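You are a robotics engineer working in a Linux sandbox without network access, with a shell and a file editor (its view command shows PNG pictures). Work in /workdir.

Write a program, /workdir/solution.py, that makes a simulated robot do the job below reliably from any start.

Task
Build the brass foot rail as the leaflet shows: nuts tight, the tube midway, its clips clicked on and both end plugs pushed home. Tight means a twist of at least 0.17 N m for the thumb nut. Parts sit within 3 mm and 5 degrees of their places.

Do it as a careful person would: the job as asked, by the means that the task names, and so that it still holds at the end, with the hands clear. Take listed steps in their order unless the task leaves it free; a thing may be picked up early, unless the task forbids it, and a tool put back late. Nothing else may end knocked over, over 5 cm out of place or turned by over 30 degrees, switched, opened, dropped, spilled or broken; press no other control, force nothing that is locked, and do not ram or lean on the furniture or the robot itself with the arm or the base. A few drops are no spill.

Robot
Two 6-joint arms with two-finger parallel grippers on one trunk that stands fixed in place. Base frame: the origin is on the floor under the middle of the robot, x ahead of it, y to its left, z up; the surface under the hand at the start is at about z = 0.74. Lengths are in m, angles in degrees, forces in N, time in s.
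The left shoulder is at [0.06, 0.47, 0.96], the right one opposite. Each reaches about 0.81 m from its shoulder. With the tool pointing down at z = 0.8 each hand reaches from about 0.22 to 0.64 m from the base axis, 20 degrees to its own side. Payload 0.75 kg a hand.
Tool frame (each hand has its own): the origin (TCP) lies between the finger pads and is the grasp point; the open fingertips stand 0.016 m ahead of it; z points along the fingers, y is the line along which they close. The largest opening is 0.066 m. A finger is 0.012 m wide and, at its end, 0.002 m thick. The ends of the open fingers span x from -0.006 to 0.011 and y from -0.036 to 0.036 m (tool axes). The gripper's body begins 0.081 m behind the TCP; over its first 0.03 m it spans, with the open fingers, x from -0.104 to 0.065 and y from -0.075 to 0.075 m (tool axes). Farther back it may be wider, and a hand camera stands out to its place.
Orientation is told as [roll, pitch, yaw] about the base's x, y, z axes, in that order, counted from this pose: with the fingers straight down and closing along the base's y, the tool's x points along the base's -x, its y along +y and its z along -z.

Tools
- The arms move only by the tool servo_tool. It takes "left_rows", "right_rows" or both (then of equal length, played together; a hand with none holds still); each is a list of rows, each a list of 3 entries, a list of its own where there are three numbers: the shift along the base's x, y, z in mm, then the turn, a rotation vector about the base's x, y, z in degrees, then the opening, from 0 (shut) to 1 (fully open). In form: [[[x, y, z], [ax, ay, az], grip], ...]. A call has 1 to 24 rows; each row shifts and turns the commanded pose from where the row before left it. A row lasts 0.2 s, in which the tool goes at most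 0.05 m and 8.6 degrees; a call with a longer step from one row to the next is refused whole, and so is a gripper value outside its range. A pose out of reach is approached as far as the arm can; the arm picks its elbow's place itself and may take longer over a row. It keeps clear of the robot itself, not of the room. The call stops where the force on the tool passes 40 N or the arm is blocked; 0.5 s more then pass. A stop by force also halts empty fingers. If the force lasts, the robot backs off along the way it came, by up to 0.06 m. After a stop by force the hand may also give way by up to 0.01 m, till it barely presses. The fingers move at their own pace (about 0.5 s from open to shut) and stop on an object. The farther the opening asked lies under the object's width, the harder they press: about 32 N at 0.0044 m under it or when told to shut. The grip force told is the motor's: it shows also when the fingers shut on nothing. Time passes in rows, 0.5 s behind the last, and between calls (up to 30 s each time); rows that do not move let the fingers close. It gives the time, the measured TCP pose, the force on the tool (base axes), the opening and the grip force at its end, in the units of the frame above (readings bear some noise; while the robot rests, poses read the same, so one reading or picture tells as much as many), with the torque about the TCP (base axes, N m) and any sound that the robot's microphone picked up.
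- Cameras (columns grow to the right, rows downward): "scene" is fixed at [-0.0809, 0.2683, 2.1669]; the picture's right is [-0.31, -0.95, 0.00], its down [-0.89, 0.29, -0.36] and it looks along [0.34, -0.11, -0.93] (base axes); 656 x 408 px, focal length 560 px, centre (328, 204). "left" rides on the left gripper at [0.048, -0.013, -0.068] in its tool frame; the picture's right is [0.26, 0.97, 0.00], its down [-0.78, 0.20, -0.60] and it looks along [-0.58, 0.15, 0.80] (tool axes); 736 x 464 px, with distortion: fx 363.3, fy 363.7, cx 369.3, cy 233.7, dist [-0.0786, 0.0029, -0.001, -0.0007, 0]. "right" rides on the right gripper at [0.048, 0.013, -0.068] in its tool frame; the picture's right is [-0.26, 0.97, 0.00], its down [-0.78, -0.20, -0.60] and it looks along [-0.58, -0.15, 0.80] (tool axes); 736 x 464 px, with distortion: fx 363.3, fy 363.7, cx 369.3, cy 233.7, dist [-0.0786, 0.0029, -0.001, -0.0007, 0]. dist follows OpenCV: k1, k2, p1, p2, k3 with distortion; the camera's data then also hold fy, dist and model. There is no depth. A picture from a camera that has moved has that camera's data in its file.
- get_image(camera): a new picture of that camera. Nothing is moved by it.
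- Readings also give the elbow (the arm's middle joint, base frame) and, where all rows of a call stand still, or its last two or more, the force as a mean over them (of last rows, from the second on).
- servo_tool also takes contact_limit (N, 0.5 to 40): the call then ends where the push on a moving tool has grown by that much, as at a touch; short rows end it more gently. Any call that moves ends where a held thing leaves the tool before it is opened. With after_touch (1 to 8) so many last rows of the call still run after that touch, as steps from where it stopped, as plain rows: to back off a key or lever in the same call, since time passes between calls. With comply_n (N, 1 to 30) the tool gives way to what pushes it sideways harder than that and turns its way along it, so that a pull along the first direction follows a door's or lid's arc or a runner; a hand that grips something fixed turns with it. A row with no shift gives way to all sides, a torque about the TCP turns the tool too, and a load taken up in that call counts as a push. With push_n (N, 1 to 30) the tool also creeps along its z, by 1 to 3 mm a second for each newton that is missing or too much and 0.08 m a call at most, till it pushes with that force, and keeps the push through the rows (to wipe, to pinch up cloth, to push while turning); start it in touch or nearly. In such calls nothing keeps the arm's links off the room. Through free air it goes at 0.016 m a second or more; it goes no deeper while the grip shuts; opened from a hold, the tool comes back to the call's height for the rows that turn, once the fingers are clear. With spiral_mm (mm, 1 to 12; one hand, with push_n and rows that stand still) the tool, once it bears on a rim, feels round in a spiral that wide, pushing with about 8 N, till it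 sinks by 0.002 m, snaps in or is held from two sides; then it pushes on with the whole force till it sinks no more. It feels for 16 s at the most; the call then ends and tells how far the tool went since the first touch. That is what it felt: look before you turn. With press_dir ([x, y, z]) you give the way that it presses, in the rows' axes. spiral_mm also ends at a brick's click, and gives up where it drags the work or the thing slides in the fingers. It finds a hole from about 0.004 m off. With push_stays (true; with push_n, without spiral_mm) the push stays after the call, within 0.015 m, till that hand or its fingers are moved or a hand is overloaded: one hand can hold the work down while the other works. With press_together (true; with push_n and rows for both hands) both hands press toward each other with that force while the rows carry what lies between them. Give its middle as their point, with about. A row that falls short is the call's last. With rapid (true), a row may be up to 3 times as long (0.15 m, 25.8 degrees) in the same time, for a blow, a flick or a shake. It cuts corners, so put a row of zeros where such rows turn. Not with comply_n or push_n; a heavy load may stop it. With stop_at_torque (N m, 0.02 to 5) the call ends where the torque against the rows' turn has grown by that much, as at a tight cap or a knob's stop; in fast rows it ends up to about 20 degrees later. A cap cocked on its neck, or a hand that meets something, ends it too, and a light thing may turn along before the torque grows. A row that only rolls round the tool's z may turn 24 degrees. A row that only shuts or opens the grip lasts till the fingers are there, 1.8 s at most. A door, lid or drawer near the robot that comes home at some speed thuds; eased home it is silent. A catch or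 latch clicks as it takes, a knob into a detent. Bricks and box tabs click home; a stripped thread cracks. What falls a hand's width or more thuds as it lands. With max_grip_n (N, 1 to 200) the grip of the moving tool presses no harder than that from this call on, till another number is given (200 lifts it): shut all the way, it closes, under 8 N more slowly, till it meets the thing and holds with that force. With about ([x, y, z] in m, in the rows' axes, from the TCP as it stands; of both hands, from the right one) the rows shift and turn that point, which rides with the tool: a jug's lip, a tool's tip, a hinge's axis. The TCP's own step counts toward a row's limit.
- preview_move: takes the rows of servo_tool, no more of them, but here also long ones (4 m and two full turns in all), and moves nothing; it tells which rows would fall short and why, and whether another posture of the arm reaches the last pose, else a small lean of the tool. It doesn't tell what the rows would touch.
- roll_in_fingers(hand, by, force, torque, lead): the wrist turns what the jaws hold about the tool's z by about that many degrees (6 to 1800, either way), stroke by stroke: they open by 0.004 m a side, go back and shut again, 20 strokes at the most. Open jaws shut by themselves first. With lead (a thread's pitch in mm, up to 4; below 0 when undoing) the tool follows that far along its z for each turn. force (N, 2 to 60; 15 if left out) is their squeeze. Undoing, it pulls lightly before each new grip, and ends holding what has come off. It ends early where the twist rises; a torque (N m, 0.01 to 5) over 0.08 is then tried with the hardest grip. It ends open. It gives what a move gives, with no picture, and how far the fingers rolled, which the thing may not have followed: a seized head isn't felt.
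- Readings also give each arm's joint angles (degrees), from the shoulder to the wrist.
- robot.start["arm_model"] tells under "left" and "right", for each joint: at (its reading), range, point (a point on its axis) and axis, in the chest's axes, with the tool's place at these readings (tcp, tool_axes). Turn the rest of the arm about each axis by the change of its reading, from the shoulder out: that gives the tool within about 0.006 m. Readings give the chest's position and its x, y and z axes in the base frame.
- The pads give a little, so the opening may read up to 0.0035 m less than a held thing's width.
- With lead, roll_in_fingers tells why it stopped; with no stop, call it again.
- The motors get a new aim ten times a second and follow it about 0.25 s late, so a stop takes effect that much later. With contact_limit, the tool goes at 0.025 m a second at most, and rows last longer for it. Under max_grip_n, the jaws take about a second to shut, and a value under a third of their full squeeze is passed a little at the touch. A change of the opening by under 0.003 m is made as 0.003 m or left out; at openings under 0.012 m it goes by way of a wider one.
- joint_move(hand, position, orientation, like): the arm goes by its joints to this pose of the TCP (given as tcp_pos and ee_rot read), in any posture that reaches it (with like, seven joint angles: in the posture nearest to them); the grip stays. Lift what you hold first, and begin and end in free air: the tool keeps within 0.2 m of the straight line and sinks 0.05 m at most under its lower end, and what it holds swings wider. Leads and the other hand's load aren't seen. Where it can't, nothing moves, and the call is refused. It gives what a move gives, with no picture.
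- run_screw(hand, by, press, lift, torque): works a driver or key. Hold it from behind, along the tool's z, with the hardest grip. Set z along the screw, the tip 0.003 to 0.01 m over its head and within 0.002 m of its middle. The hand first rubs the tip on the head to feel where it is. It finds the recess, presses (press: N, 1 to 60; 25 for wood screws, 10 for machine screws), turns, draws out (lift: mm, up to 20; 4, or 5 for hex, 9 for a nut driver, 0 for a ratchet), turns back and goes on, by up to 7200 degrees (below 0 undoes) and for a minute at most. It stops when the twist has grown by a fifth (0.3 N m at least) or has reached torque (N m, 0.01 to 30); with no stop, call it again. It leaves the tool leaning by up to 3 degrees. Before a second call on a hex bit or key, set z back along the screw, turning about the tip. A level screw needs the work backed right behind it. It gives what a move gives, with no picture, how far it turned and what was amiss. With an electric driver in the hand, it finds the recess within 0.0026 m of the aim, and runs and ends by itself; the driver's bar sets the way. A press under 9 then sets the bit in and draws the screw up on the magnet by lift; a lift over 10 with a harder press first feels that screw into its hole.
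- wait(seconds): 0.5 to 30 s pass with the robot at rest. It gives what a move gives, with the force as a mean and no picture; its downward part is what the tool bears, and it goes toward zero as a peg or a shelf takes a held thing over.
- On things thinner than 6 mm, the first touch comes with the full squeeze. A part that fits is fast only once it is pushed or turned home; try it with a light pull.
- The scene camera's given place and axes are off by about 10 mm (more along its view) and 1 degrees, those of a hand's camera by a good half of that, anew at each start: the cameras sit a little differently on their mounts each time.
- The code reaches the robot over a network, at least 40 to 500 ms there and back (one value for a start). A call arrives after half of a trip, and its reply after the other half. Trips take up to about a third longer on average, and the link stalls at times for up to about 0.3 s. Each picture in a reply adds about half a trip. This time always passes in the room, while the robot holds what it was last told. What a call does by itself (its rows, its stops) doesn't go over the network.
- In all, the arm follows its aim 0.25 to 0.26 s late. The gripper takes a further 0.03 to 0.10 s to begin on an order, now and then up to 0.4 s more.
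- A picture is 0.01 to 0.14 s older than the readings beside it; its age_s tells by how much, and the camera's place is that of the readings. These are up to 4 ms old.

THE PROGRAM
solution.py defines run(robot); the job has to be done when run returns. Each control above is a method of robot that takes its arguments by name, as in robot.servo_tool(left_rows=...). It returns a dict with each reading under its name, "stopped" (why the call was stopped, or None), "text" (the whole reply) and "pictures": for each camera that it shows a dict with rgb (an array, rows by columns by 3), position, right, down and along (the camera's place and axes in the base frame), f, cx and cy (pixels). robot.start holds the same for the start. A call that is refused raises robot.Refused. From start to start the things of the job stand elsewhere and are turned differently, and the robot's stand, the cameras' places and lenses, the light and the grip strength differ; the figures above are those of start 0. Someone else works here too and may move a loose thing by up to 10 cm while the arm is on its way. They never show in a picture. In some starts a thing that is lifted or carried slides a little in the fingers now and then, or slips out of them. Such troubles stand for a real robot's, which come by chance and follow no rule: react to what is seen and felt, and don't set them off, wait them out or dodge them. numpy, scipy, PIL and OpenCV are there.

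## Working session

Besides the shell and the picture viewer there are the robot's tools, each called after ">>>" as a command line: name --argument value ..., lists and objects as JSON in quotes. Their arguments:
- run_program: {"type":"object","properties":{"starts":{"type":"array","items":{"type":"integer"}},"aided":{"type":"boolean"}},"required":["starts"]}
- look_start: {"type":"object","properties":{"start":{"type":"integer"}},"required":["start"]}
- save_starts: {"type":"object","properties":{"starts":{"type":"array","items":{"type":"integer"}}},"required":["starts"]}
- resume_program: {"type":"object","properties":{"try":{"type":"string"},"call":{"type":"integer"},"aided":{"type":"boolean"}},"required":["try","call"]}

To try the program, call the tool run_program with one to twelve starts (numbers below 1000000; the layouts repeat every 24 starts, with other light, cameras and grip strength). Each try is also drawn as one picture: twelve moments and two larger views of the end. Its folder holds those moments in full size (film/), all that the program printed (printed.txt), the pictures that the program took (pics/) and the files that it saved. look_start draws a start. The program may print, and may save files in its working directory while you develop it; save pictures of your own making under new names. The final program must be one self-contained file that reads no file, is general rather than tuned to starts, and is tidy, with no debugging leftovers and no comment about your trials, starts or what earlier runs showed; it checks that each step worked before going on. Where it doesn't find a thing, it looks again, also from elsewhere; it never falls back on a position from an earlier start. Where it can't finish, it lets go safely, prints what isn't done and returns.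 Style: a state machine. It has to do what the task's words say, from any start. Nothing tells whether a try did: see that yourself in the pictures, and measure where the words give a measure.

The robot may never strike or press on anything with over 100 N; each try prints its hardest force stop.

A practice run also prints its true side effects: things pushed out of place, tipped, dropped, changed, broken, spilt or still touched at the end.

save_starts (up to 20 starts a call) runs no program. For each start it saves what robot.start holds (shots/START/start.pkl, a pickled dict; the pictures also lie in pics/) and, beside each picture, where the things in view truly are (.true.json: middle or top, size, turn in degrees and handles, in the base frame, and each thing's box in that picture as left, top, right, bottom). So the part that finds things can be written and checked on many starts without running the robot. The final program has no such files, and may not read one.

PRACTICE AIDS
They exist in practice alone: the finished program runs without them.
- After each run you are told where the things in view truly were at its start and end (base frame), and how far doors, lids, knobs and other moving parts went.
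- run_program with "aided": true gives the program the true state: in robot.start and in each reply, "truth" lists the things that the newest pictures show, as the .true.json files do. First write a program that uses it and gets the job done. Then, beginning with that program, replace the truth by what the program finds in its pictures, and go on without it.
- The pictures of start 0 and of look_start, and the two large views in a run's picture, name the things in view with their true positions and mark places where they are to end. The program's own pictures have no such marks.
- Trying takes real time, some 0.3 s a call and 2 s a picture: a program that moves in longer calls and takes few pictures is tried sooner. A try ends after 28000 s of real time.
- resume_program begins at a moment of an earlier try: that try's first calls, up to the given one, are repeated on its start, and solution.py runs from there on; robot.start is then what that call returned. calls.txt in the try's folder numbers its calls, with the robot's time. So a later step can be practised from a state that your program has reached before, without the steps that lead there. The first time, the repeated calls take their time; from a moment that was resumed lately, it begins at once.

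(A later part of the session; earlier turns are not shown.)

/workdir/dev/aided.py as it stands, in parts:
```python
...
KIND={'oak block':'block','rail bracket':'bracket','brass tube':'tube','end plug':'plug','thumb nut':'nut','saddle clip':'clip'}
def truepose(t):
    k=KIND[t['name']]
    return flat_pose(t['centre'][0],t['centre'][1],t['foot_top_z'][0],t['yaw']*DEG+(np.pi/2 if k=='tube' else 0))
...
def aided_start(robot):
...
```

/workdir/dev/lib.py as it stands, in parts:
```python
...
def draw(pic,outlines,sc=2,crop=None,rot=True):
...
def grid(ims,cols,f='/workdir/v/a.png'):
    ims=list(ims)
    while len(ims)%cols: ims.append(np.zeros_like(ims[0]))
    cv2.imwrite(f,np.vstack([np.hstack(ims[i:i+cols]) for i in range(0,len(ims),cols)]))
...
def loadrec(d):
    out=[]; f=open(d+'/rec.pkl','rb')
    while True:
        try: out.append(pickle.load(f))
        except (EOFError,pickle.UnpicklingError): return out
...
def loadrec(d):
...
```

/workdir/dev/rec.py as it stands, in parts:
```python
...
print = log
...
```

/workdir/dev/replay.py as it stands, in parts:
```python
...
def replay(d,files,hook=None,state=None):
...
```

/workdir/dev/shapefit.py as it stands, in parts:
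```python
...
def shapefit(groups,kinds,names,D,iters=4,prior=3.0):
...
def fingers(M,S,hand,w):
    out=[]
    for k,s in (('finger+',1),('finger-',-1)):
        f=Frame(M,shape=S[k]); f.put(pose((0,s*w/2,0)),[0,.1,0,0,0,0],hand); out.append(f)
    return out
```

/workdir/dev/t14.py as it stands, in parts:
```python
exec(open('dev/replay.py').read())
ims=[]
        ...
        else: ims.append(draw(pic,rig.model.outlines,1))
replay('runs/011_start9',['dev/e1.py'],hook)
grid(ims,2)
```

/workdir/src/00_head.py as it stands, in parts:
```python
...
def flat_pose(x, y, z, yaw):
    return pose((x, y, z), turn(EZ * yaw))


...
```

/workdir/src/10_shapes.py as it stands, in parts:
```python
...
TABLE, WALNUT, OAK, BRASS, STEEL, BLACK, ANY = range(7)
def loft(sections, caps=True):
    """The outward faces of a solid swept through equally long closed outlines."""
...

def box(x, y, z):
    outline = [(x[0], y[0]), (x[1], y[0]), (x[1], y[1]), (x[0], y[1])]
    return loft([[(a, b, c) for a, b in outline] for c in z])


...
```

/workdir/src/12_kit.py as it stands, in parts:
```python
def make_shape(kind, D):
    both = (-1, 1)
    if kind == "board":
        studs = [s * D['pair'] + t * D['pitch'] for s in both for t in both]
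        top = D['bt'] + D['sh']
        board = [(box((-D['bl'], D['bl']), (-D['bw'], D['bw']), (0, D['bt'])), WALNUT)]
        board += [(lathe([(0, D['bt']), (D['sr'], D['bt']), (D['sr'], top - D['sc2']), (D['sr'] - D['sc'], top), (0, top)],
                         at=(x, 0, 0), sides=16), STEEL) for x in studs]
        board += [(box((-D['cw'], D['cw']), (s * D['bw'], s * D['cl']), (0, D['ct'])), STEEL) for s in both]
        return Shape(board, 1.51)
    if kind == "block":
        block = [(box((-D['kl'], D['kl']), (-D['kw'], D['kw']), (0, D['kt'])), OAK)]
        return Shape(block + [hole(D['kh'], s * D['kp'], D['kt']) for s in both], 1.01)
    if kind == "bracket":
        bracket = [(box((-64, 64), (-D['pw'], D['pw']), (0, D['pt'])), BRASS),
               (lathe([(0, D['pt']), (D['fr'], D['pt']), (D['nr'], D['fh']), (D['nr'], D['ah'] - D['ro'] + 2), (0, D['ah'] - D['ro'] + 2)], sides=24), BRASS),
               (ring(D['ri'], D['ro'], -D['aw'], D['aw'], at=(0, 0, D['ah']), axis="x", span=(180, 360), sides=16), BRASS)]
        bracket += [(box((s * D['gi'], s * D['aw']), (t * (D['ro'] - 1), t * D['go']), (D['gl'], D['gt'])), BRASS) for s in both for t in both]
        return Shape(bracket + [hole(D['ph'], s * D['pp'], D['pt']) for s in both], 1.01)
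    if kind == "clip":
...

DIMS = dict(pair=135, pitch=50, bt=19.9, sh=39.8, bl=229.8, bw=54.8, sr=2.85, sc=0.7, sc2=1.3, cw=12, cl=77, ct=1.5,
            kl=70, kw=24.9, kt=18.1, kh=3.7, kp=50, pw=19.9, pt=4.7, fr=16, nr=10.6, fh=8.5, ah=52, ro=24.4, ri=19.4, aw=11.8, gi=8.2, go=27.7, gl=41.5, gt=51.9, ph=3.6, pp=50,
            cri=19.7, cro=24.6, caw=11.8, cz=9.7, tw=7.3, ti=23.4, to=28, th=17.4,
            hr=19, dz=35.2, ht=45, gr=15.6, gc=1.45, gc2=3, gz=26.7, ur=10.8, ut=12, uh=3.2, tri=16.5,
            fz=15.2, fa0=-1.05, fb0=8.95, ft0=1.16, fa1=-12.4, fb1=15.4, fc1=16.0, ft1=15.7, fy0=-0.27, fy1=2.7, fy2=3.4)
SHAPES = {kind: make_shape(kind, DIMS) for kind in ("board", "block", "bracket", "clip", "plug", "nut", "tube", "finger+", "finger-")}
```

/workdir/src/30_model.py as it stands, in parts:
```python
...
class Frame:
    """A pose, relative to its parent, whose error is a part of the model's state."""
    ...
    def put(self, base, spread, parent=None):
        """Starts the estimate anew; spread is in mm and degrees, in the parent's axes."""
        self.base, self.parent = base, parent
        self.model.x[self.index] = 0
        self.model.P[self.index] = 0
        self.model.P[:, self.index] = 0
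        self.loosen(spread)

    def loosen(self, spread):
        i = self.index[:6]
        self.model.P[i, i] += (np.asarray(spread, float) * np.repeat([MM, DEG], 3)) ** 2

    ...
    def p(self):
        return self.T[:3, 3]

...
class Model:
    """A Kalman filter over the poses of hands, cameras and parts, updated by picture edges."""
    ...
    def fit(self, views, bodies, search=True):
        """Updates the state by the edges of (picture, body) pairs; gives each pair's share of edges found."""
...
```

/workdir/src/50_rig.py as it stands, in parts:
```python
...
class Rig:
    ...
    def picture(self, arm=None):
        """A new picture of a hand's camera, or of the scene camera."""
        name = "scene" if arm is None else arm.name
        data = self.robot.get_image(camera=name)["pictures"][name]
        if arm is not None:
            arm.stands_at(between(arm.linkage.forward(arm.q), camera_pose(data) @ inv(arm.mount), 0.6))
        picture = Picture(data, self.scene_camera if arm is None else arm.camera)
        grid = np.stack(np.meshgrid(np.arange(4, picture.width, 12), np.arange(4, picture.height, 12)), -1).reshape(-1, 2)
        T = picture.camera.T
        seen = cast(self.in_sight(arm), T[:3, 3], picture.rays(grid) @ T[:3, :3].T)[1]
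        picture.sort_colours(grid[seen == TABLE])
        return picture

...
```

```bash
cd /workdir; cat $(ls -d runs/* | tail -1)/log.txt
```

```text
plan block left 7.28 (array([350.,  60., 740.]), 90.0) time 1.1
grasp block left lean 0 [ 0.  0. 10.] found 0.6899250033979728 shift [ 0.05 -0.01  0.    0.   -0.   -0.1 ]
  at [ 0.42  0.1  -0.23  0.26 -0.05 -0.05]
  width 0.0493 [ 0.07  0.03 -0.71  0.09  0.07  0.06]
  hold [0.5] [-1.31  0.1   0.74 -0.13 -0.06  0.11] width 0.0493
put down [-0.8   0.97 -0.1   0.33  0.09  0.09] [ 1.  -0.8  4.3]
  seen [0.3500739623473167] [-0.88  1.81  0.04  0.01 -0.    0.21]
plan block right 4.64 None time 0.2
grasp block right lean 0 [20.  0. 10.] found 0.470422337438151 shift [ 0.01 -0.12  0.    0.01 -0.   -0.07]
  at [-0.03 -0.75  0.97 -0.08 -0.04  0.06]
  width 0.0493 [-0.21 -0.86  1.07 -0.29  0.16  0.04]
  hold [0.62 0.72] [-0.9  -0.22  0.13 -0.54  0.11 -0.25] width 0.0493
  hold [0.53 0.76] [-0.07 -0.02 -0.02  0.04  0.08  0.05] width 0.0493
settled True [-0.01  0.37 41.55  0.16  0.01 -0.17] [ 8.6  8.7 -2.8]
down 0.054 [-1.29 -0.96 28.94 -0.53  0.12  0.07] [0.7 0.3 2.5]
down 0.045 [-1.48 -1.2  20.05 -0.52  0.13  0.11] [2.4 2.7 2.3]
down 0.02 [-0.94 -0.99  1.81 -0.2   0.26  0.19] [ 2.2  2.9 16. ]
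down 0.02 [-0.92 -1.02  1.86 -0.3   0.26  0.18] [-11.4 -10.6  12. ]
  hold [0.58 0.57] [ 0.23  0.   -0.13  0.23 -0.29 -0.03] width 0.0493
[([0.392, 0.429, 0.749], 0.0, 0, [0.74, 0.759]), ([0.459, -0.116, 0.771], 90.0, 0, [0.762, 0.781])]
seen [0.44766482075405173, 0.7619211778231697] [ 0.17  0.27  0.14  0.   -0.    0.18] [([0.392, 0.429, 0.749], 0.0, 0, [0.74, 0.759]), ([0.459, -0.116, 0.771], 90.0, 0, [0.762, 0.781])]
SAVED b call 72
plan block left 1.07 None time 0.2
grasp block left lean 0 [ 0.  0. 10.] found 0.700292312559659 shift [ 0.32 -0.42 -0.    0.   -0.   -0.14]
  at [-2.91  0.4  -1.73  0.1   0.57  0.2 ]
  width 0.0493 [-3.32  0.17 -1.86  0.12  0.77  0.2 ]
  hold [0.49 0.66] [ 0.22  0.06  0.25  0.06 -1.24  0.2 ] width 0.0493
  hold [0.36 0.66] [ 0.11  0.03 -0.06  0.   -0.01 -0.01] width 0.0493
settled False [ 1.12 -2.62 45.74 -0.48 -0.13  0.15] [-6.7  5.   1.5]
down 0.054 [ 1.16 -0.63 39.23 -0.31 -0.57 -0.14] [ 4.  -4.7 12.3]
down 0.045 [-1.05  1.33 22.83  0.08 -0.02 -0.05] [ 2.  -1.   1.8]
down 0.02 [-0.05  0.53  1.94  0.12  0.05 -0.08] [-3.4  3.4 10.2]
down 0.02 [-0.01  0.61  1.85  0.01 -0.04 -0.08] [ 3.3 -2.2 12.2]
  hold [0.42 0.49] [ 0.24 -0.01 -0.17  0.02 -0.07 -0.09] width 0.0493
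[([0.46, 0.155, 0.771], -90.0, 0, [0.762, 0.781]), ([0.459, -0.116, 0.771], 90.0, 0, [0.762, 0.781])]
seen [0.4230313132574608, 0.7205221228216979] [ 0.62 -0.7   0.3  -0.03  0.   -0.02] [([0.46, 0.155, 0.771], -90.0, 0, [0.762, 0.781]), ([0.459, -0.116, 0.771], 90.0, 0, [0.762, 0.781])]
SAVED c call 101
plan bracket right 0.17 None time 0.0
grasp bracket right lean -12 [ 0.   0.  30.5] found 0.6311634244724414 shift [-0.15 -0.4   0.    0.01 -0.01  0.06]
  at [ 0.73 -0.84  0.95  0.01 -0.38 -0.15]
  width 0.0238 [ 0.33 -0.36  0.85 -0.01 -0.29 -0.25]
  hold [0.64 0.57] [-0.56 -0.26 -0.46  0.02 -1.4  -0.03] width 0.0238
  hold [0.63 0.61] [ 0.01  0.   -0.   -0.    0.01  0.01] width 0.0238
settled True [ 0.19 -0.37 23.96 -0.25 -0.17 -0.29] [ 4.6  3.1 -7.2]
down 0.054 [ 0.77  2.77 21.16  0.74 -0.35 -0.17] [-6.8 -4.   6.2]
down 0.045 [ 6.31  3.22 19.88  1.04 -1.35 -0.27] [ 0.3 -1.1 12.8]
down 0.038 [ 8.15 -0.37  9.28  0.76 -1.03 -0.4 ] [ 2.3 -1.4  9.2]
down 0.038 [-0.95 -0.69 -0.76  0.28  0.28 -0.19] [1.6 0.6 3.2]
  hold [0.58 0.63] [-0.59 -0.18 -3.6   0.33  0.26  0.01] width 0.0238
[([0.46, -0.116, 0.807], 90.0, 1, [0.781, 0.834]), ([0.306, -0.294, 0.766], 120.0, 0, [0.74, 0.792])]
seen [0.605986543462325, 0.6159505938519233] [-0.11 -0.75  0.79  0.02  0.04 -0.31] [([0.459, -0.116, 0.807], 90.0, 0, [0.781, 0.833]), ([0.306, -0.294, 0.766], 120.0, 0, [0.74, 0.792])]
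SAVED d call 126
plan bracket right 3.49 (array([350.,  60., 740.]), 90.0) time 0.8
grasp bracket right lean 24 [ 0.   0.  30.5] found 0.6799483714707255 shift [ 0.45 -0.72 -0.02 -0.   -0.02 -0.12]
  at [ 0.81 -0.14  1.21  0.04 -0.37 -0.05]
  width 0.0238 [ 0.19  0.34  1.18  0.23 -0.14  0.03]
  hold [0.56] [ 0.01 -0.31 -0.03  0.1  -0.19  0.26] width 0.0238
put down [-0.91 -1.26 -0.96 -0.04  0.22 -0.14] [-2.2 -5.6  2.9]
  seen [0.6710497081572226] [-0.49 -1.35 -0.07 -0.06  0.03 -0.12]
plan bracket left 0.04 None time 0.1
grasp bracket left lean 0 [ 0.   0.  30.5] found 0.662976395949616 shift [-0.07 -0.12 -0.08  0.   -0.03  0.56]
  at [-0.63  0.31  0.78 -0.   -0.06 -0.34]
  width 0.0238 [-0.63  0.21  0.45 -0.   -0.06 -0.23]
  hold [0.6  0.72] [ 0.11 -0.04 -0.07  0.33 -0.3   0.05] width 0.0238
  hold [0.61 0.72] [ 0.01 -0.   -0.03  0.    0.01  0.01] width 0.0238
settled True [ 0.46 -0.28 25.02  0.08 -0.05 -0.05] [-4.3  4.3 -0.9]
down 0.054 [-0.78  1.23 11.14  0.12  0.12 -0.02] [ 0.5 -1.2 -0.7]
down 0.045 [-1.24  1.34  3.42  0.44  0.29 -0.01] [-2.   1.8  0.2]
down 0.038 [ 0.13  0.32  2.42 -0.09 -0.07 -0.18] [ 3.4 -3.8 12.2]
down 0.038 [ 0.13  0.12  2.44 -0.08  0.02 -0.18] [-10.2   8.4   8. ]
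  hold [0.63 0.63] [-0.05  0.    0.02 -0.06 -0.06 -0.17] width 0.0238
[([0.459, -0.116, 0.807], 90.0, 0, [0.781, 0.833]), ([0.46, 0.155, 0.807], -90.0, 0, [0.781, 0.833])]
seen [0.584275053766006, 0.7005151230328731] [ 0.38  0.15  0.82 -0.    0.01 -0.1 ] [([0.459, -0.116, 0.807], 90.0, 0, [0.781, 0.833]), ([0.46, 0.155, 0.807], -90.0, 0, [0.781, 0.833])]
SAVED e call 162
```

```bash
cd /workdir; cat dev/shapefit.py | head -60; ls runs/012_start9/pics | grep png | tr '\n' ' '
```

```text
exec(open('/workdir/dev/lib.py').read())
import json
def shapefit(groups,kinds,names,D,iters=4,prior=3.0):
    # groups: functions(S)->(M,views,bodies)
    for it in range(iters):
        S={k:make_shape(k,D) for k in kinds}; dP={}
        for k in kinds:
            for n in names:
                s2=make_shape(k,{**D,n:D[n]+0.004})
                d=(s2.points-S[k].points)/0.004 if s2.points.shape==S[k].points.shape else np.zeros_like(S[k].points)
                d[np.abs(d).max(1)>3e-3]=0; dP[id(S[k]),n]=d
        A=np.eye(len(names))/prior**2; b=np.zeros(len(names)); out=[]; F=[]
        for g in groups:
            M,views,bodies=g(S); P0=M.P.copy(); f=M.fit(views,bodies); out.append((M,views)); F+=f
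            if not hasattr(M,'outlines'): continue
            J=[];K=[];r=[];w=[]
            for o in M.outlines:
                p0=o.points; n0=o.now(); cols=[]
                for n in names:
                    o.points=p0+dP[id(o.body.shape),n][o.k]*.01 if (id(o.body.shape),n) in dP else p0
                    cols.append(((o.now()-n0)*o.normal).sum(1)*100)
                o.points=p0
                off,mer=o.picture.edges_across(o,5); miss=off-((n0-o.pixels)*o.normal).sum(1)[:,None]
                sg=[2.5,1.8,1.2,1,1,1,1,1][it]; like=mer**2*np.exp(-.5*(miss/sg)**2); tot=like.sum(1)
                J.append(o.J);K.append(np.array(cols).T);r.append((like*miss).sum(1)/(tot+1e-9));w.append(tot/(tot+.15)*o.weight)
            J=np.vstack(J);K=np.vstack(K);r=np.concatenate(r);w=np.concatenate(w)
            C=np.linalg.solve(np.eye(len(P0))+P0@((J*w[:,None]).T@J),P0); X=(K*w[:,None]).T@J
            A+=(K*w[:,None]).T@K-X@C@X.T; b+=K.T@(w*r)-X@C@(J.T@(w*r))
        d=np.linalg.solve(A,b)
        for n,x in zip(names,d): D[n]=round(float(D[n]+x),2)
        print(it,'found',round(np.mean(F),3),{n:D[n] for n in names})
    print('sd',dict(zip(names,np.sqrt(np.diag(np.linalg.inv(A))).round(2).tolist())))
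    return out
def fingers(M,S,hand,w):
    out=[]
    for k,s in (('finger+',1),('finger-',-1)):
        f=Frame(M,shape=S[k]); f.put(pose((0,s*w/2,0)),[0,.1,0,0,0,0],hand); out.append(f)
    return out
040_left.png 047_left.png 053_left.png 057_right.png 071_right.png 073_right.png 085_right.png 089_right.png 093_left.png 105_left.png 107_left.png 120_left.png 123_left.png 127_right.png 136_right.png 138_right.png 148_right.png 152_right.png 154_right.png 165_right.png 170_right.png 175_left.png 182_left.png 184_left.png 189_left.png 192_left.png 
```

```bash
cd /workdir; cat > dev/t15.py <<'E'
exec(open('dev/replay.py').read())
ims=[]
def hook(rig,rb,pic,bodies,f):
    b=rig.board
    if f=='before' and not hasattr(b,'zz'):
        b.zz=1; b.loosen([1,1,3,0,0,0]); b.base[2,3]+=.001
        for a in rig.arms: rig.model.P[a.index,a.index]+=(a.SPREAD*.3)**2
    if f!='before':
        print(rb.n,[x.kind for x in bodies],np.round(f,2),b.p*1e3)
        if b in bodies: ims.append(draw(pic,rig.model.outlines,1))
VERB=False
replay('runs/012_start9',['dev/e1.py'],hook,'runs/011_start9/state_a.pkl')
grid([ims[i] for i in (1,3,9,10)],2)
E
python3 dev/t15.py | tail -30
```

```text
32 ['block'] [0.69] [460.82  18.06 741.  ]
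38 ['block'] [0.49] [460.82  18.06 741.  ]
43 ['block'] [0.36] [460.76  18.03 741.  ]
46 ['block'] [0.46] [460.77  18.17 741.  ]
57 ['block', 'board'] [0.62 0.71] [460.11  18.24 739.21]
59 ['block', 'board'] [0.53 0.77] [460.19  18.31 739.5 ]
end End('39 servo_tool')Traceback (most recent call last):
  File "/workdir/dev/t15.py", line 13, in <module>
    grid([ims[i] for i in (1,3,9,10)],2)
          ~~~^^^
IndexError: list index out of range
```

View /workdir/v/a.png

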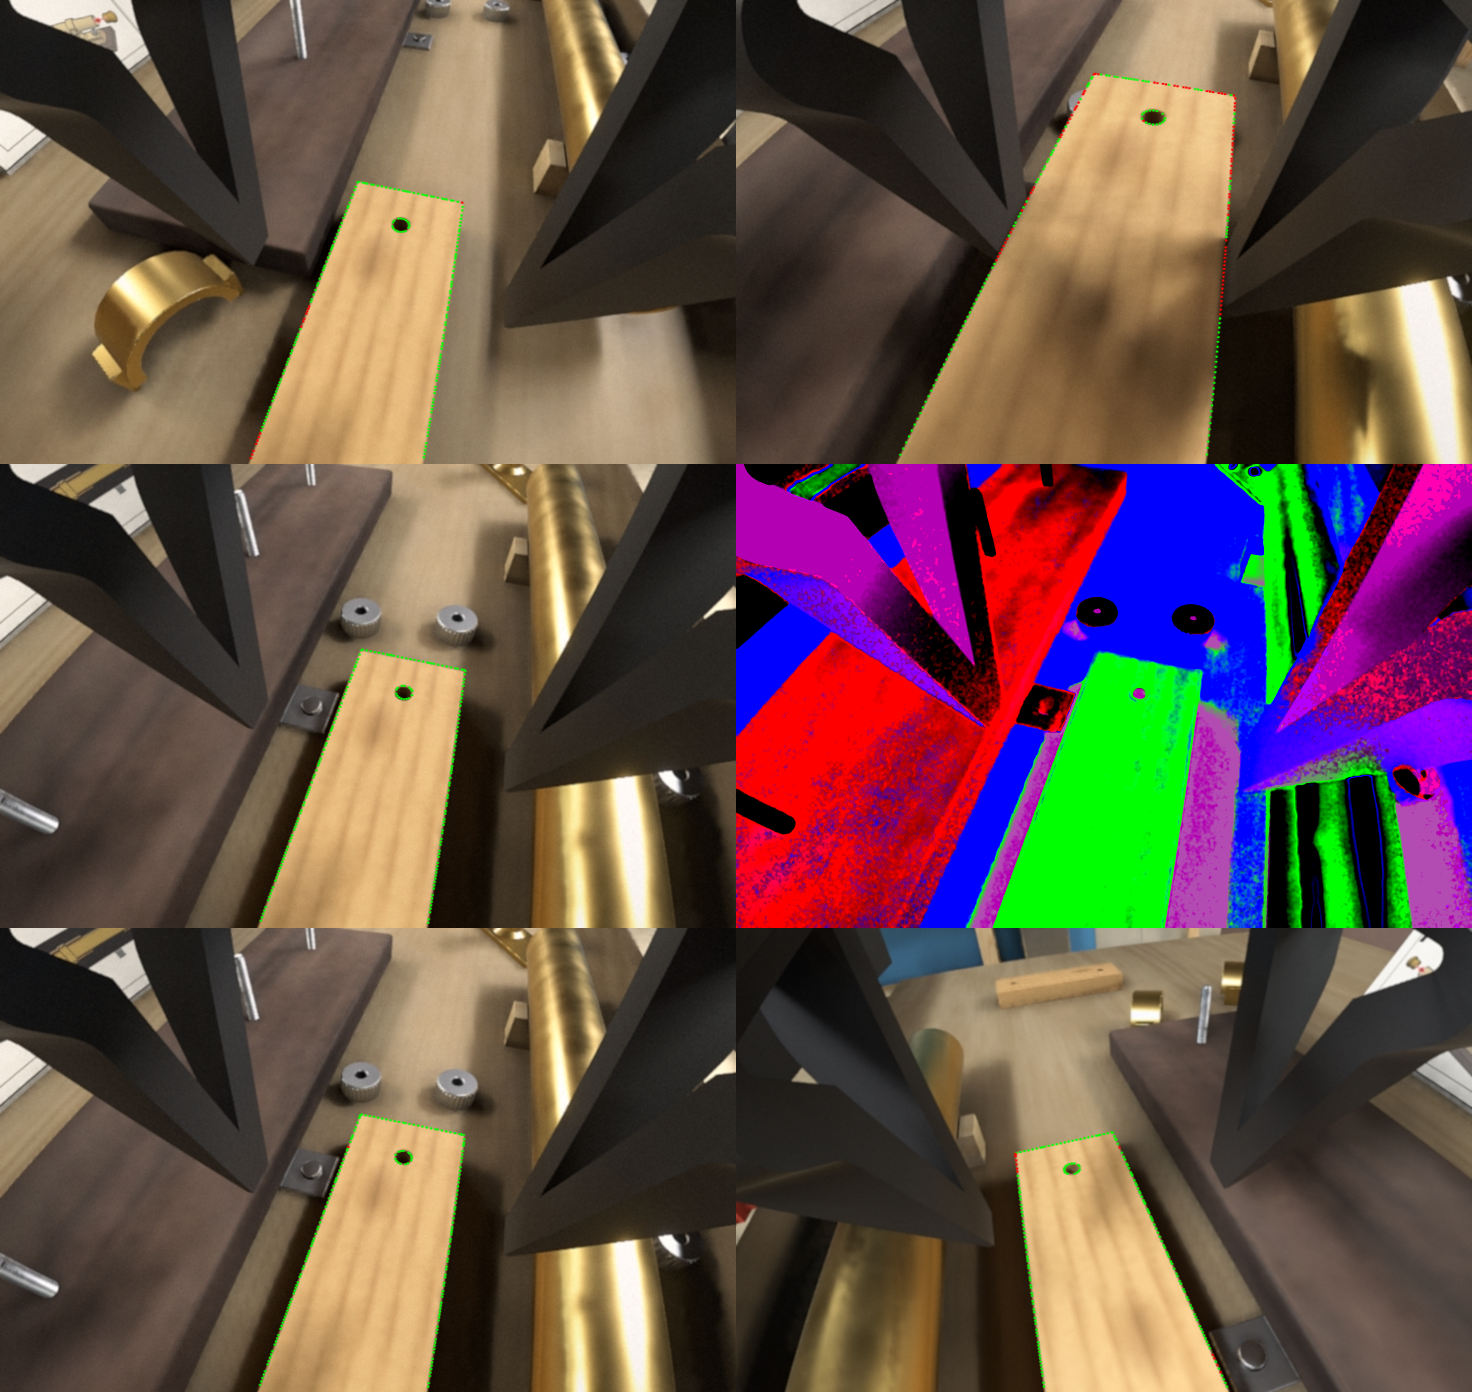

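```bash
cd /workdir; python3 - <<'E'
import cv2,numpy as np
d='runs/012_start9/pics/'
ims=[cv2.rotate(cv2.imread(d+n+'.png'),cv2.ROTATE_180) for n in ('138_right','182_left')]
cv2.imwrite('v/a.png',np.hstack(ims))
E
python3 - <<'E'
import json,glob
for f in sorted(glob.glob('/workdir/shots/9/pics/*scene*.true.json'))[:1]:
    d=json.load(open(f)); 
    for t in (d if isinstance(d,list) else d.get('things',d)):
        print({k:v for k,v in t.items() if k not in('box',)})
E
```

```text
{'name': 'oak block', 'centre': [0.392, 0.429, 0.749], 'size': [0.14, 0.05, 0.019], 'yaw': 0.0, 'tilt': 0, 'foot_top_z': [0.74, 0.759]}
{'name': 'rail bracket', 'centre': [0.635, -0.364, 0.766], 'size': [0.128, 0.056, 0.052], 'yaw': 103.0, 'tilt': 0, 'foot_top_z': [0.74, 0.792]}
{'name': 'oak block', 'centre': [0.372, 0.273, 0.749], 'size': [0.14, 0.05, 0.019], 'yaw': -91.0, 'tilt': 0, 'foot_top_z': [0.74, 0.759]}
{'name': 'rail bracket', 'centre': [0.306, -0.294, 0.766], 'size': [0.128, 0.056, 0.052], 'yaw': 120.0, 'tilt': 0, 'foot_top_z': [0.74, 0.792]}
{'name': 'brass tube', 'centre': [0.28, 0.02, 0.771], 'size': [0.038, 0.038, 0.44], 'yaw': 180.0, 'tilt': 90, 'foot_top_z': [0.752, 0.79]}
{'name': 'end plug', 'centre': [0.499, -0.29, 0.762], 'size': [0.038, 0.038, 0.045], 'yaw': -101.0, 'tilt': 0, 'foot_top_z': [0.74, 0.785]}
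{'name': 'end plug', 'centre': [0.315, -0.42, 0.762], 'size': [0.038, 0.038, 0.045], 'yaw': -88.0, 'tilt': 0, 'foot_top_z': [0.74, 0.785]}
{'name': 'thumb nut', 'centre': [0.229, 0.016, 0.746], 'size': [0.022, 0.021, 0.012], 'yaw': -89.0, 'tilt': 0, 'foot_top_z': [0.74, 0.752]}
{'name': 'thumb nut', 'centre': [0.333, -0.052, 0.746], 'size': [0.022, 0.021, 0.012], 'yaw': 180.0, 'tilt': 0, 'foot_top_z': [0.74, 0.752]}
{'name': 'thumb nut', 'centre': [0.386, -0.043, 0.746], 'size': [0.022, 0.021, 0.012], 'yaw': -55.0, 'tilt': 0, 'foot_top_z': [0.74, 0.752]}
{'name': 'thumb nut', 'centre': [0.527, -0.344, 0.746], 'size': [0.022, 0.021, 0.012], 'yaw': -105.0, 'tilt': 0, 'foot_top_z': [0.74, 0.752]}
{'name': 'saddle clip', 'centre': [0.449, 0.285, 0.757], 'size': [0.024, 0.056, 0.034], 'yaw': -25.0, 'tilt': 0, 'foot_top_z': [0.74, 0.774]}
{'name': 'saddle clip', 'centre': [0.562, 0.336, 0.757], 'size': [0.024, 0.056, 0.034], 'yaw': 148.0, 'tilt': 0, 'foot_top_z': [0.74, 0.774]}
{'name': 'leaflet', 'centre': [0.689, 0.015, 0.873], 'size': [0.42, 0.193, 0.265], 'yaw': -94.0, 'tilt': 0, 'foot_top_z': [0.74, 1.005]}
```

View /workdir/v/a.png

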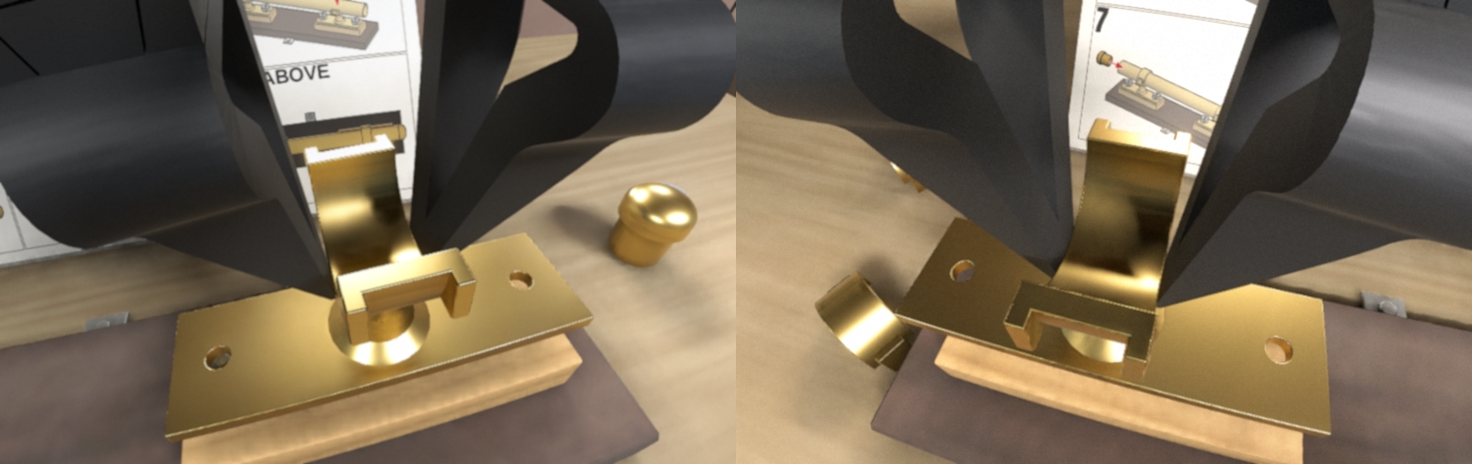

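```bash
cd /workdir; python3 - <<'E'
import cv2,numpy as np
def c(f,x,y,w=120,h=90,s=4): 
    im=cv2.rotate(cv2.imread(f),cv2.ROTATE_180); return cv2.resize(im[y:y+h,x:x+w],None,fx=s,fy=s,interpolation=cv2.INTER_CUBIC)
a=c('runs/011_start9/pics/038_left.png',70,170); b=c('runs/011_start9/pics/038_left.png',240,200); e=c('runs/012_start9/pics/138_right.png',510,310); f=c('runs/011_start9/pics/055_left.png',190,10)
cv2.imwrite('v/a.png',np.vstack([np.hstack([a,b]),np.hstack([e,f])]))
E
```

```text
(no output)
```

View /workdir/v/a.png

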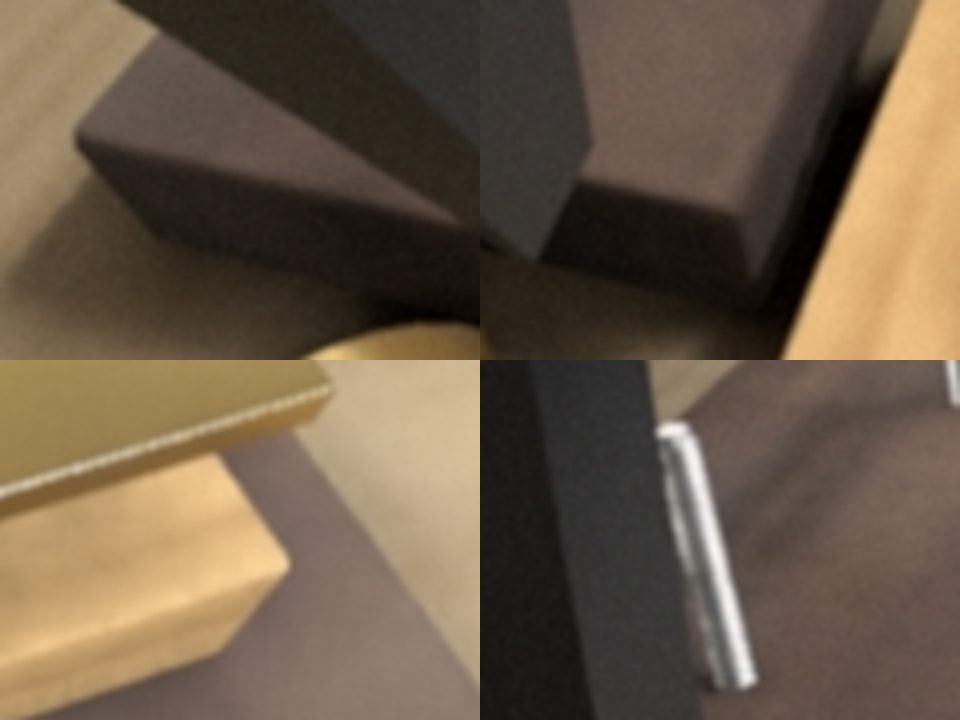

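```bash
cd /workdir; python3 - <<'E'
s=open('src/10_shapes.py').read()
s=s.replace('''def box(x, y, z):
    outline = [(x[0], y[0]), (x[1], y[0]), (x[1], y[1]), (x[0], y[1])]
    return loft([[(a, b, c) for a, b in outline] for c in z])
''','''def box(x, y, z, bevel=0):
    levels = [(z[0], 0), (z[1] - bevel, 0), (z[1], bevel)] if bevel else [(z[0], 0), (z[1], 0)]
    return loft([[(x[0] + b, y[0] + b, c), (x[1] - b, y[0] + b, c), (x[1] - b, y[1] - b, c), (x[0] + b, y[1] - b, c)]
                 for c, b in levels])
''')
open('src/10_shapes.py','w').write(s)
s=open('src/12_kit.py').read()
s=s.replace("(0, D['bt'])), WALNUT","(D['b0'], D['bt']), D['bb']), WALNUT").replace("(0, D['kt'])), OAK","(0, D['kt']), D['kb']), OAK")
s=s.replace("DIMS = dict(","DIMS = dict(b0=0, bb=0.6, kb=0.5, ")
open('src/12_kit.py','w').write(s)
E
cat > dev/t16.py <<'E'
exec(open('dev/shapefit.py').read())
items=[]
for d in ('runs/011_start9','runs/012_start9'):
    for n,a,r in loadrec(d):
        if n=='get_image' and a['camera']!='scene': items.append((a['camera'],r))
# camera estimates from replay
exec(open('dev/replay.py').read())
VERB=False; G=[]
def hook(rig,rb,pic,bodies,f):
    if f!='before' and bodies[0].shape is not SHAPES['finger+']:
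        arm=pic.camera.parent
        G.append((pic,pic.camera.T,rig.board.T,[(t['name'],truepose(t),t['tilt']) for t in rb.truth if t['name'] in KIND],arm.T,arm.width))
import subprocess
old=open('src/12_kit.py').read()
SH=dict(SHAPES)
exec(open('dev/oldkit.py').read()) if os.path.exists('dev/oldkit.py') else None
for d,fs,st in (('runs/011_start9',['dev/e0.py'],None),):
    replay(d,fs,hook,st)
print(len(G))
def group(g):
    pic,C,B,things,H,w=g
    def f(S):
        M=Model(); cam=Frame(M); cam.put(C,[3,3,3,.6,.6,.6]); pic.camera=cam
        b=Frame(M,shape=S['board']); b.put(flat_pose(.4597,.0195,.74,np.pi/2),[.3,.3,0,0,0,.05]); bodies=[b]
        for n,T,tilt in things:
            k=KIND[n]; p=Frame(M,shape=S.get(k,SHAPES[k])); 
            if k=='tube': T[2,3]=.752
            p.put(T,[.3,.3,.1 if T[2,3]<.7405 else .4,.05,.05,.3]); bodies.append(p)
        fs=fingers(M,SHAPES,None,w)
        for x in fs: x.base=H@x.base
        return M,[(pic,x) for x in bodies],bodies+fs
    return f
D=dict(DIMS); D.update(bt=21.5,kt=18.6,sh=39)
out=shapefit([group(g) for g in G],['board','block'],['bt','b0','bl','bw','sh','kt','kl','kw','pair','ct'],D,4)
E
cat > dev/e0.py <<'E'
def run(robot):
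    rig=aided_start(robot)
E
python3 dev/t16.py | tail
```

```text
6
0 found 0.29 {'bt': 19.5, 'b0': 13.36, 'bl': 230.46, 'bw': 55.43, 'sh': 39.63, 'kt': 17.42, 'kl': 70.05, 'kw': 25.15, 'pair': 135.16, 'ct': 1.55}
1 found 0.29 {'bt': 18.96, 'b0': 19.36, 'bl': 230.63, 'bw': 55.59, 'sh': 40.2, 'kt': 17.12, 'kl': 70.07, 'kw': 25.2, 'pair': 135.19, 'ct': 1.44}
2 found 0.29 {'bt': 13.8, 'b0': 19.2, 'bl': 230.35, 'bw': 55.29, 'sh': 45.66, 'kt': 17.01, 'kl': 70.11, 'kw': 25.25, 'pair': 135.24, 'ct': 1.63}
3 found 0.291 {'bt': 10.08, 'b0': 19.23, 'bl': 230.21, 'bw': 55.18, 'sh': 49.53, 'kt': 16.99, 'kl': 70.14, 'kw': 25.27, 'pair': 135.19, 'ct': 1.62}
sd {'bt': 1.69, 'b0': 0.35, 'bl': 0.2, 'bw': 0.08, 'sh': 1.69, 'kt': 0.17, 'kl': 0.1, 'kw': 0.05, 'pair': 0.14, 'ct': 0.38}
```

```bash
cd /workdir; python3 - <<'E'
s=open('dev/t16.py').read()
s=s.replace("""for d,fs,st in (('runs/011_start9',['dev/e0.py'],None),):
    replay(d,fs,hook,st)""","""OLD={k:SHAPES[k] for k in SHAPES}
SHAPES.update({k:make_shape(k,{**DIMS,'bb':0,'kb':0}) for k in ('board','block')})
replay('runs/011_start9',['dev/e0.py'],hook,None)
replay('runs/012_start9',['dev/e1.py'],hook,'runs/011_start9/state_a.pkl')
G=[g for g in G if all(t[2] in (0,90) and (t[1][2,3]<.7405 or abs(t[1][2,3]-.762)<5e-4 or abs(t[1][2,3]-.781)<5e-4 or t[0]=='brass tube') for t in g[3])]""")
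s=s[:s.index("D=dict(DIMS)")]+"""
D=dict(DIMS); D.update(bt=22,kt=18.8,sh=38.5,bb=1,kb=.7)
out=shapefit([group(g) for g in G],['board','block'],['bl','bw','sh','kl','kw','pair','bb','kb'],D,3)
out=shapefit([group(g) for g in G],['board','block'],['bt','bl','bw','sh','kl','kw','kt','pair'],D,2)
print([np.round(M.x[6:9]*1e3,2) for M,v in out])
"""
open('dev/t16.py','w').write(s)
E
python3 dev/t16.py | tail -12
```

```text
21
0 found 0.23 {'bl': 229.53, 'bw': 54.55, 'sh': 38.46, 'kl': 69.98, 'kw': 25.01, 'pair': 135.45, 'bb': 0.17, 'kb': 0.19}
1 found 0.239 {'bl': 229.61, 'bw': 54.57, 'sh': 38.59, 'kl': 69.92, 'kw': 25.01, 'pair': 135.52, 'bb': 0.17, 'kb': -0.01}
2 found 0.244 {'bl': 229.61, 'bw': 54.57, 'sh': 38.7, 'kl': 69.91, 'kw': 25.02, 'pair': 135.49, 'bb': 0.17, 'kb': -0.06}
sd {'bl': 0.08, 'bw': 0.02, 'sh': 0.09, 'kl': 0.06, 'kw': 0.03, 'pair': 0.07, 'bb': 3.0, 'kb': 0.02}
0 found 0.244 {'bt': 20.23, 'bl': 230.28, 'bw': 54.93, 'sh': 39.57, 'kl': 70.02, 'kw': 25.02, 'kt': 17.98, 'pair': 135.46}
1 found 0.247 {'bt': 19.9, 'bl': 230.4, 'bw': 55.0, 'sh': 39.74, 'kl': 70.02, 'kw': 25.03, 'kt': 17.85, 'pair': 135.43}
sd {'bt': 0.06, 'bl': 0.08, 'bw': 0.03, 'sh': 0.09, 'kl': 0.06, 'kw': 0.02, 'kt': 0.08, 'pair': 0.07}
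[array([ 0.04, -0.52,  0.  ]), array([ 0.03, -0.42,  0.  ]), array([ 0.01, -0.05,  0.  ]), array([ 0.02,  0.12, -0.  ]), array([-0.04,  0.33,  0.  ]), array([0.05, 0.33, 0.  ]), array([ 0.55, -0.52, -0.  ]), array([ 0.7 , -0.14,  0.  ]), array([ 0.66, -0.43,  0.  ]), array([-0.06,  0.22,  0.  ]), array([ 0.02,  0.33, -0.  ]), array([0., 0., 0.]), array([ 0.09, -0.03,  0.  ]), array([ 0.03, -0.09,  0.  ]), array([0., 0., 0.]), array([-0.03,  0.3 , -0.  ]), array([0.41, 0.85, 0.  ]), array([0.62, 0.04, 0.  ]), array([ 0.66,  0.01, -0.  ]), array([0.12, 0.01, 0.  ]), array([-0.07, -0.25, -0.  ])]
```

```bash
cd /workdir; python3 - <<'E'
s=open('dev/t16.py').read()
s=s.replace("[.3,.3,0,0,0,.05]","[1,1,3,0,0,.05]")
s=s[:s.index("D=dict(DIMS)")]+"""
D=dict(DIMS); D.update(bt=20,kt=18,sh=39.8,bb=0,kb=0,bl=230,bw=55)
S={k:make_shape(k,D) for k in ('board','block')}
for g in G:
    M,views,bodies=group(g)(S); f=M.fit(views,bodies); i=bodies[0].index
    print(np.round(bodies[0].p*1e3,1),np.sqrt(np.diag(M.P)[i[:3]])*1e3,[(round(x,1),round(b.p[2]*1e3,1)) for x,(p,b) in zip(f,views) if x>.35])
"""
open('dev/t17.py','w').write(s)
E
python3 dev/t17.py | tail -22 | sed 's/np.float64//g'
```

```text
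21
[460.1  19.  739.1] [0.38 0.31 0.74] [(0.8, (739.1)), (0.7, (740.0)), (0.8, (740.0)), (0.7, (740.0)), (0.8, (740.0))]
[459.9  19.  739.2] [0.24 0.27 0.53] [(0.8, (739.2)), (0.6, (740.0)), (0.6, (751.9)), (0.5, (740.0)), (0.6, (740.0)), (0.7, (740.0))]
[460.   19.5 740.6] [0.34 0.44 0.61] [(0.8, (740.6)), (0.7, (740.0)), (0.7, (740.0)), (0.7, (751.8)), (0.5, (740.0)), (0.7, (740.0))]
[459.9  19.3 739. ] [0.33 0.3  0.64] [(0.7, (739.0)), (0.6, (740.0)), (0.7, (740.0)), (0.7, (740.0)), (0.8, (740.0)), (0.7, (740.0))]
[459.7  20.  740.1] [0.25 0.29 0.51] [(0.8, (740.1)), (0.7, (740.0)), (0.7, (740.0)), (0.7, (751.9)), (0.7, (740.0)), (0.7, (740.0)), (0.6, (740.0))]
[459.9  19.9 740.1] [0.4  0.45 0.62] [(0.8, (740.1)), (0.6, (740.0)), (0.7, (740.0)), (0.5, (752.0)), (0.7, (740.0)), (0.7, (740.0))]
[460.5  18.9 740.4] [0.25 0.3  0.4 ] [(0.7, (740.4)), (0.7, (740.1)), (0.6, (751.9)), (0.5, (740.0)), (0.7, (739.9))]
[460.7  19.4 739.6] [0.23 0.34 0.49] [(0.6, (739.6)), (0.8, (740.0)), (0.5, (751.9)), (0.5, (740.0)), (0.5, (740.0))]
[460.6  18.6 740.3] [0.23 0.39 0.58] [(0.6, (740.3)), (0.4, (740.1)), (0.8, (740.0)), (0.5, (751.7)), (0.5, (740.0)), (0.5, (740.0))]
[459.7  20.5 739.1] [0.32 0.41 0.42] [(0.6, (739.1)), (0.6, (762.0))]
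[459.5  20.9 738.7] [0.27 0.43 0.46] [(0.8, (738.7)), (0.6, (762.4)), (0.5, (740.0))]
[459.7  19.5 740. ] [1. 1. 3.] [(0.7, (740.0)), (0.7, (740.0))]
[459.9  19.1 739.6] [0.26 0.5  0.29] [(0.5, (739.6)), (0.4, (762.4)), (0.6, (740.0))]
[459.7  18.5 739. ] [0.22 0.5  0.38] [(0.7, (739.0)), (0.5, (762.3)), (0.5, (762.2)), (0.8, (740.0)), (0.5, (740.0))]
[459.7  19.5 740. ] [1. 1. 3.] [(0.6, (740.0))]
[459.7  19.7 740. ] [0.28 0.24 0.35] [(0.6, (740.0)), (0.6, (781.0)), (0.6, (762.5)), (0.6, (740.0)), (0.8, (740.0))]
[459.9  20.  741.4] [0.7  0.51 1.25] [(0.6, (741.4)), (0.7, (762.4)), (0.7, (740.0)), (0.7, (752.3)), (0.7, (740.0)), (0.7, (740.0))]
[460.2  19.7 741.3] [0.29 0.29 0.69] [(0.5, (741.3)), (0.7, (762.2)), (0.7, (740.0)), (0.7, (751.8)), (0.5, (740.0))]
[460.7  19.9 739.2] [0.29 0.22 0.37] [(0.7, (739.2)), (0.7, (762.2)), (0.7, (740.0)), (0.7, (752.0)), (0.5, (740.0)), (0.5, (740.0))]
[460.   19.8 740.3] [0.23 0.2  0.23] [(0.6, (740.3)), (0.6, (762.4)), (0.7, (780.9)), (0.6, (740.0))]
[459.7  19.5 739.5] [0.25 0.22 0.33] [(0.7, (739.5)), (0.6, (762.4)), (0.6, (780.7)), (0.6, (740.0)), (0.8, (740.0))]
```

```bash
cd /workdir; python3 - <<'E'
import cv2
im=cv2.imread('runs/012_start9/film.png'); cv2.imwrite('v/a.png',im[600:])
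E
ls runs/012_start9/film | head -20; cat runs/012_start9/printed.txt | head
```

```text
00_0s.png
01_20s.png
02_33s.png
03_52s.png
04_71s.png
05_92s.png
06_104s.png
07_125s.png
08_150s.png
09_176s.png
10_197s.png
11_232s.png
```

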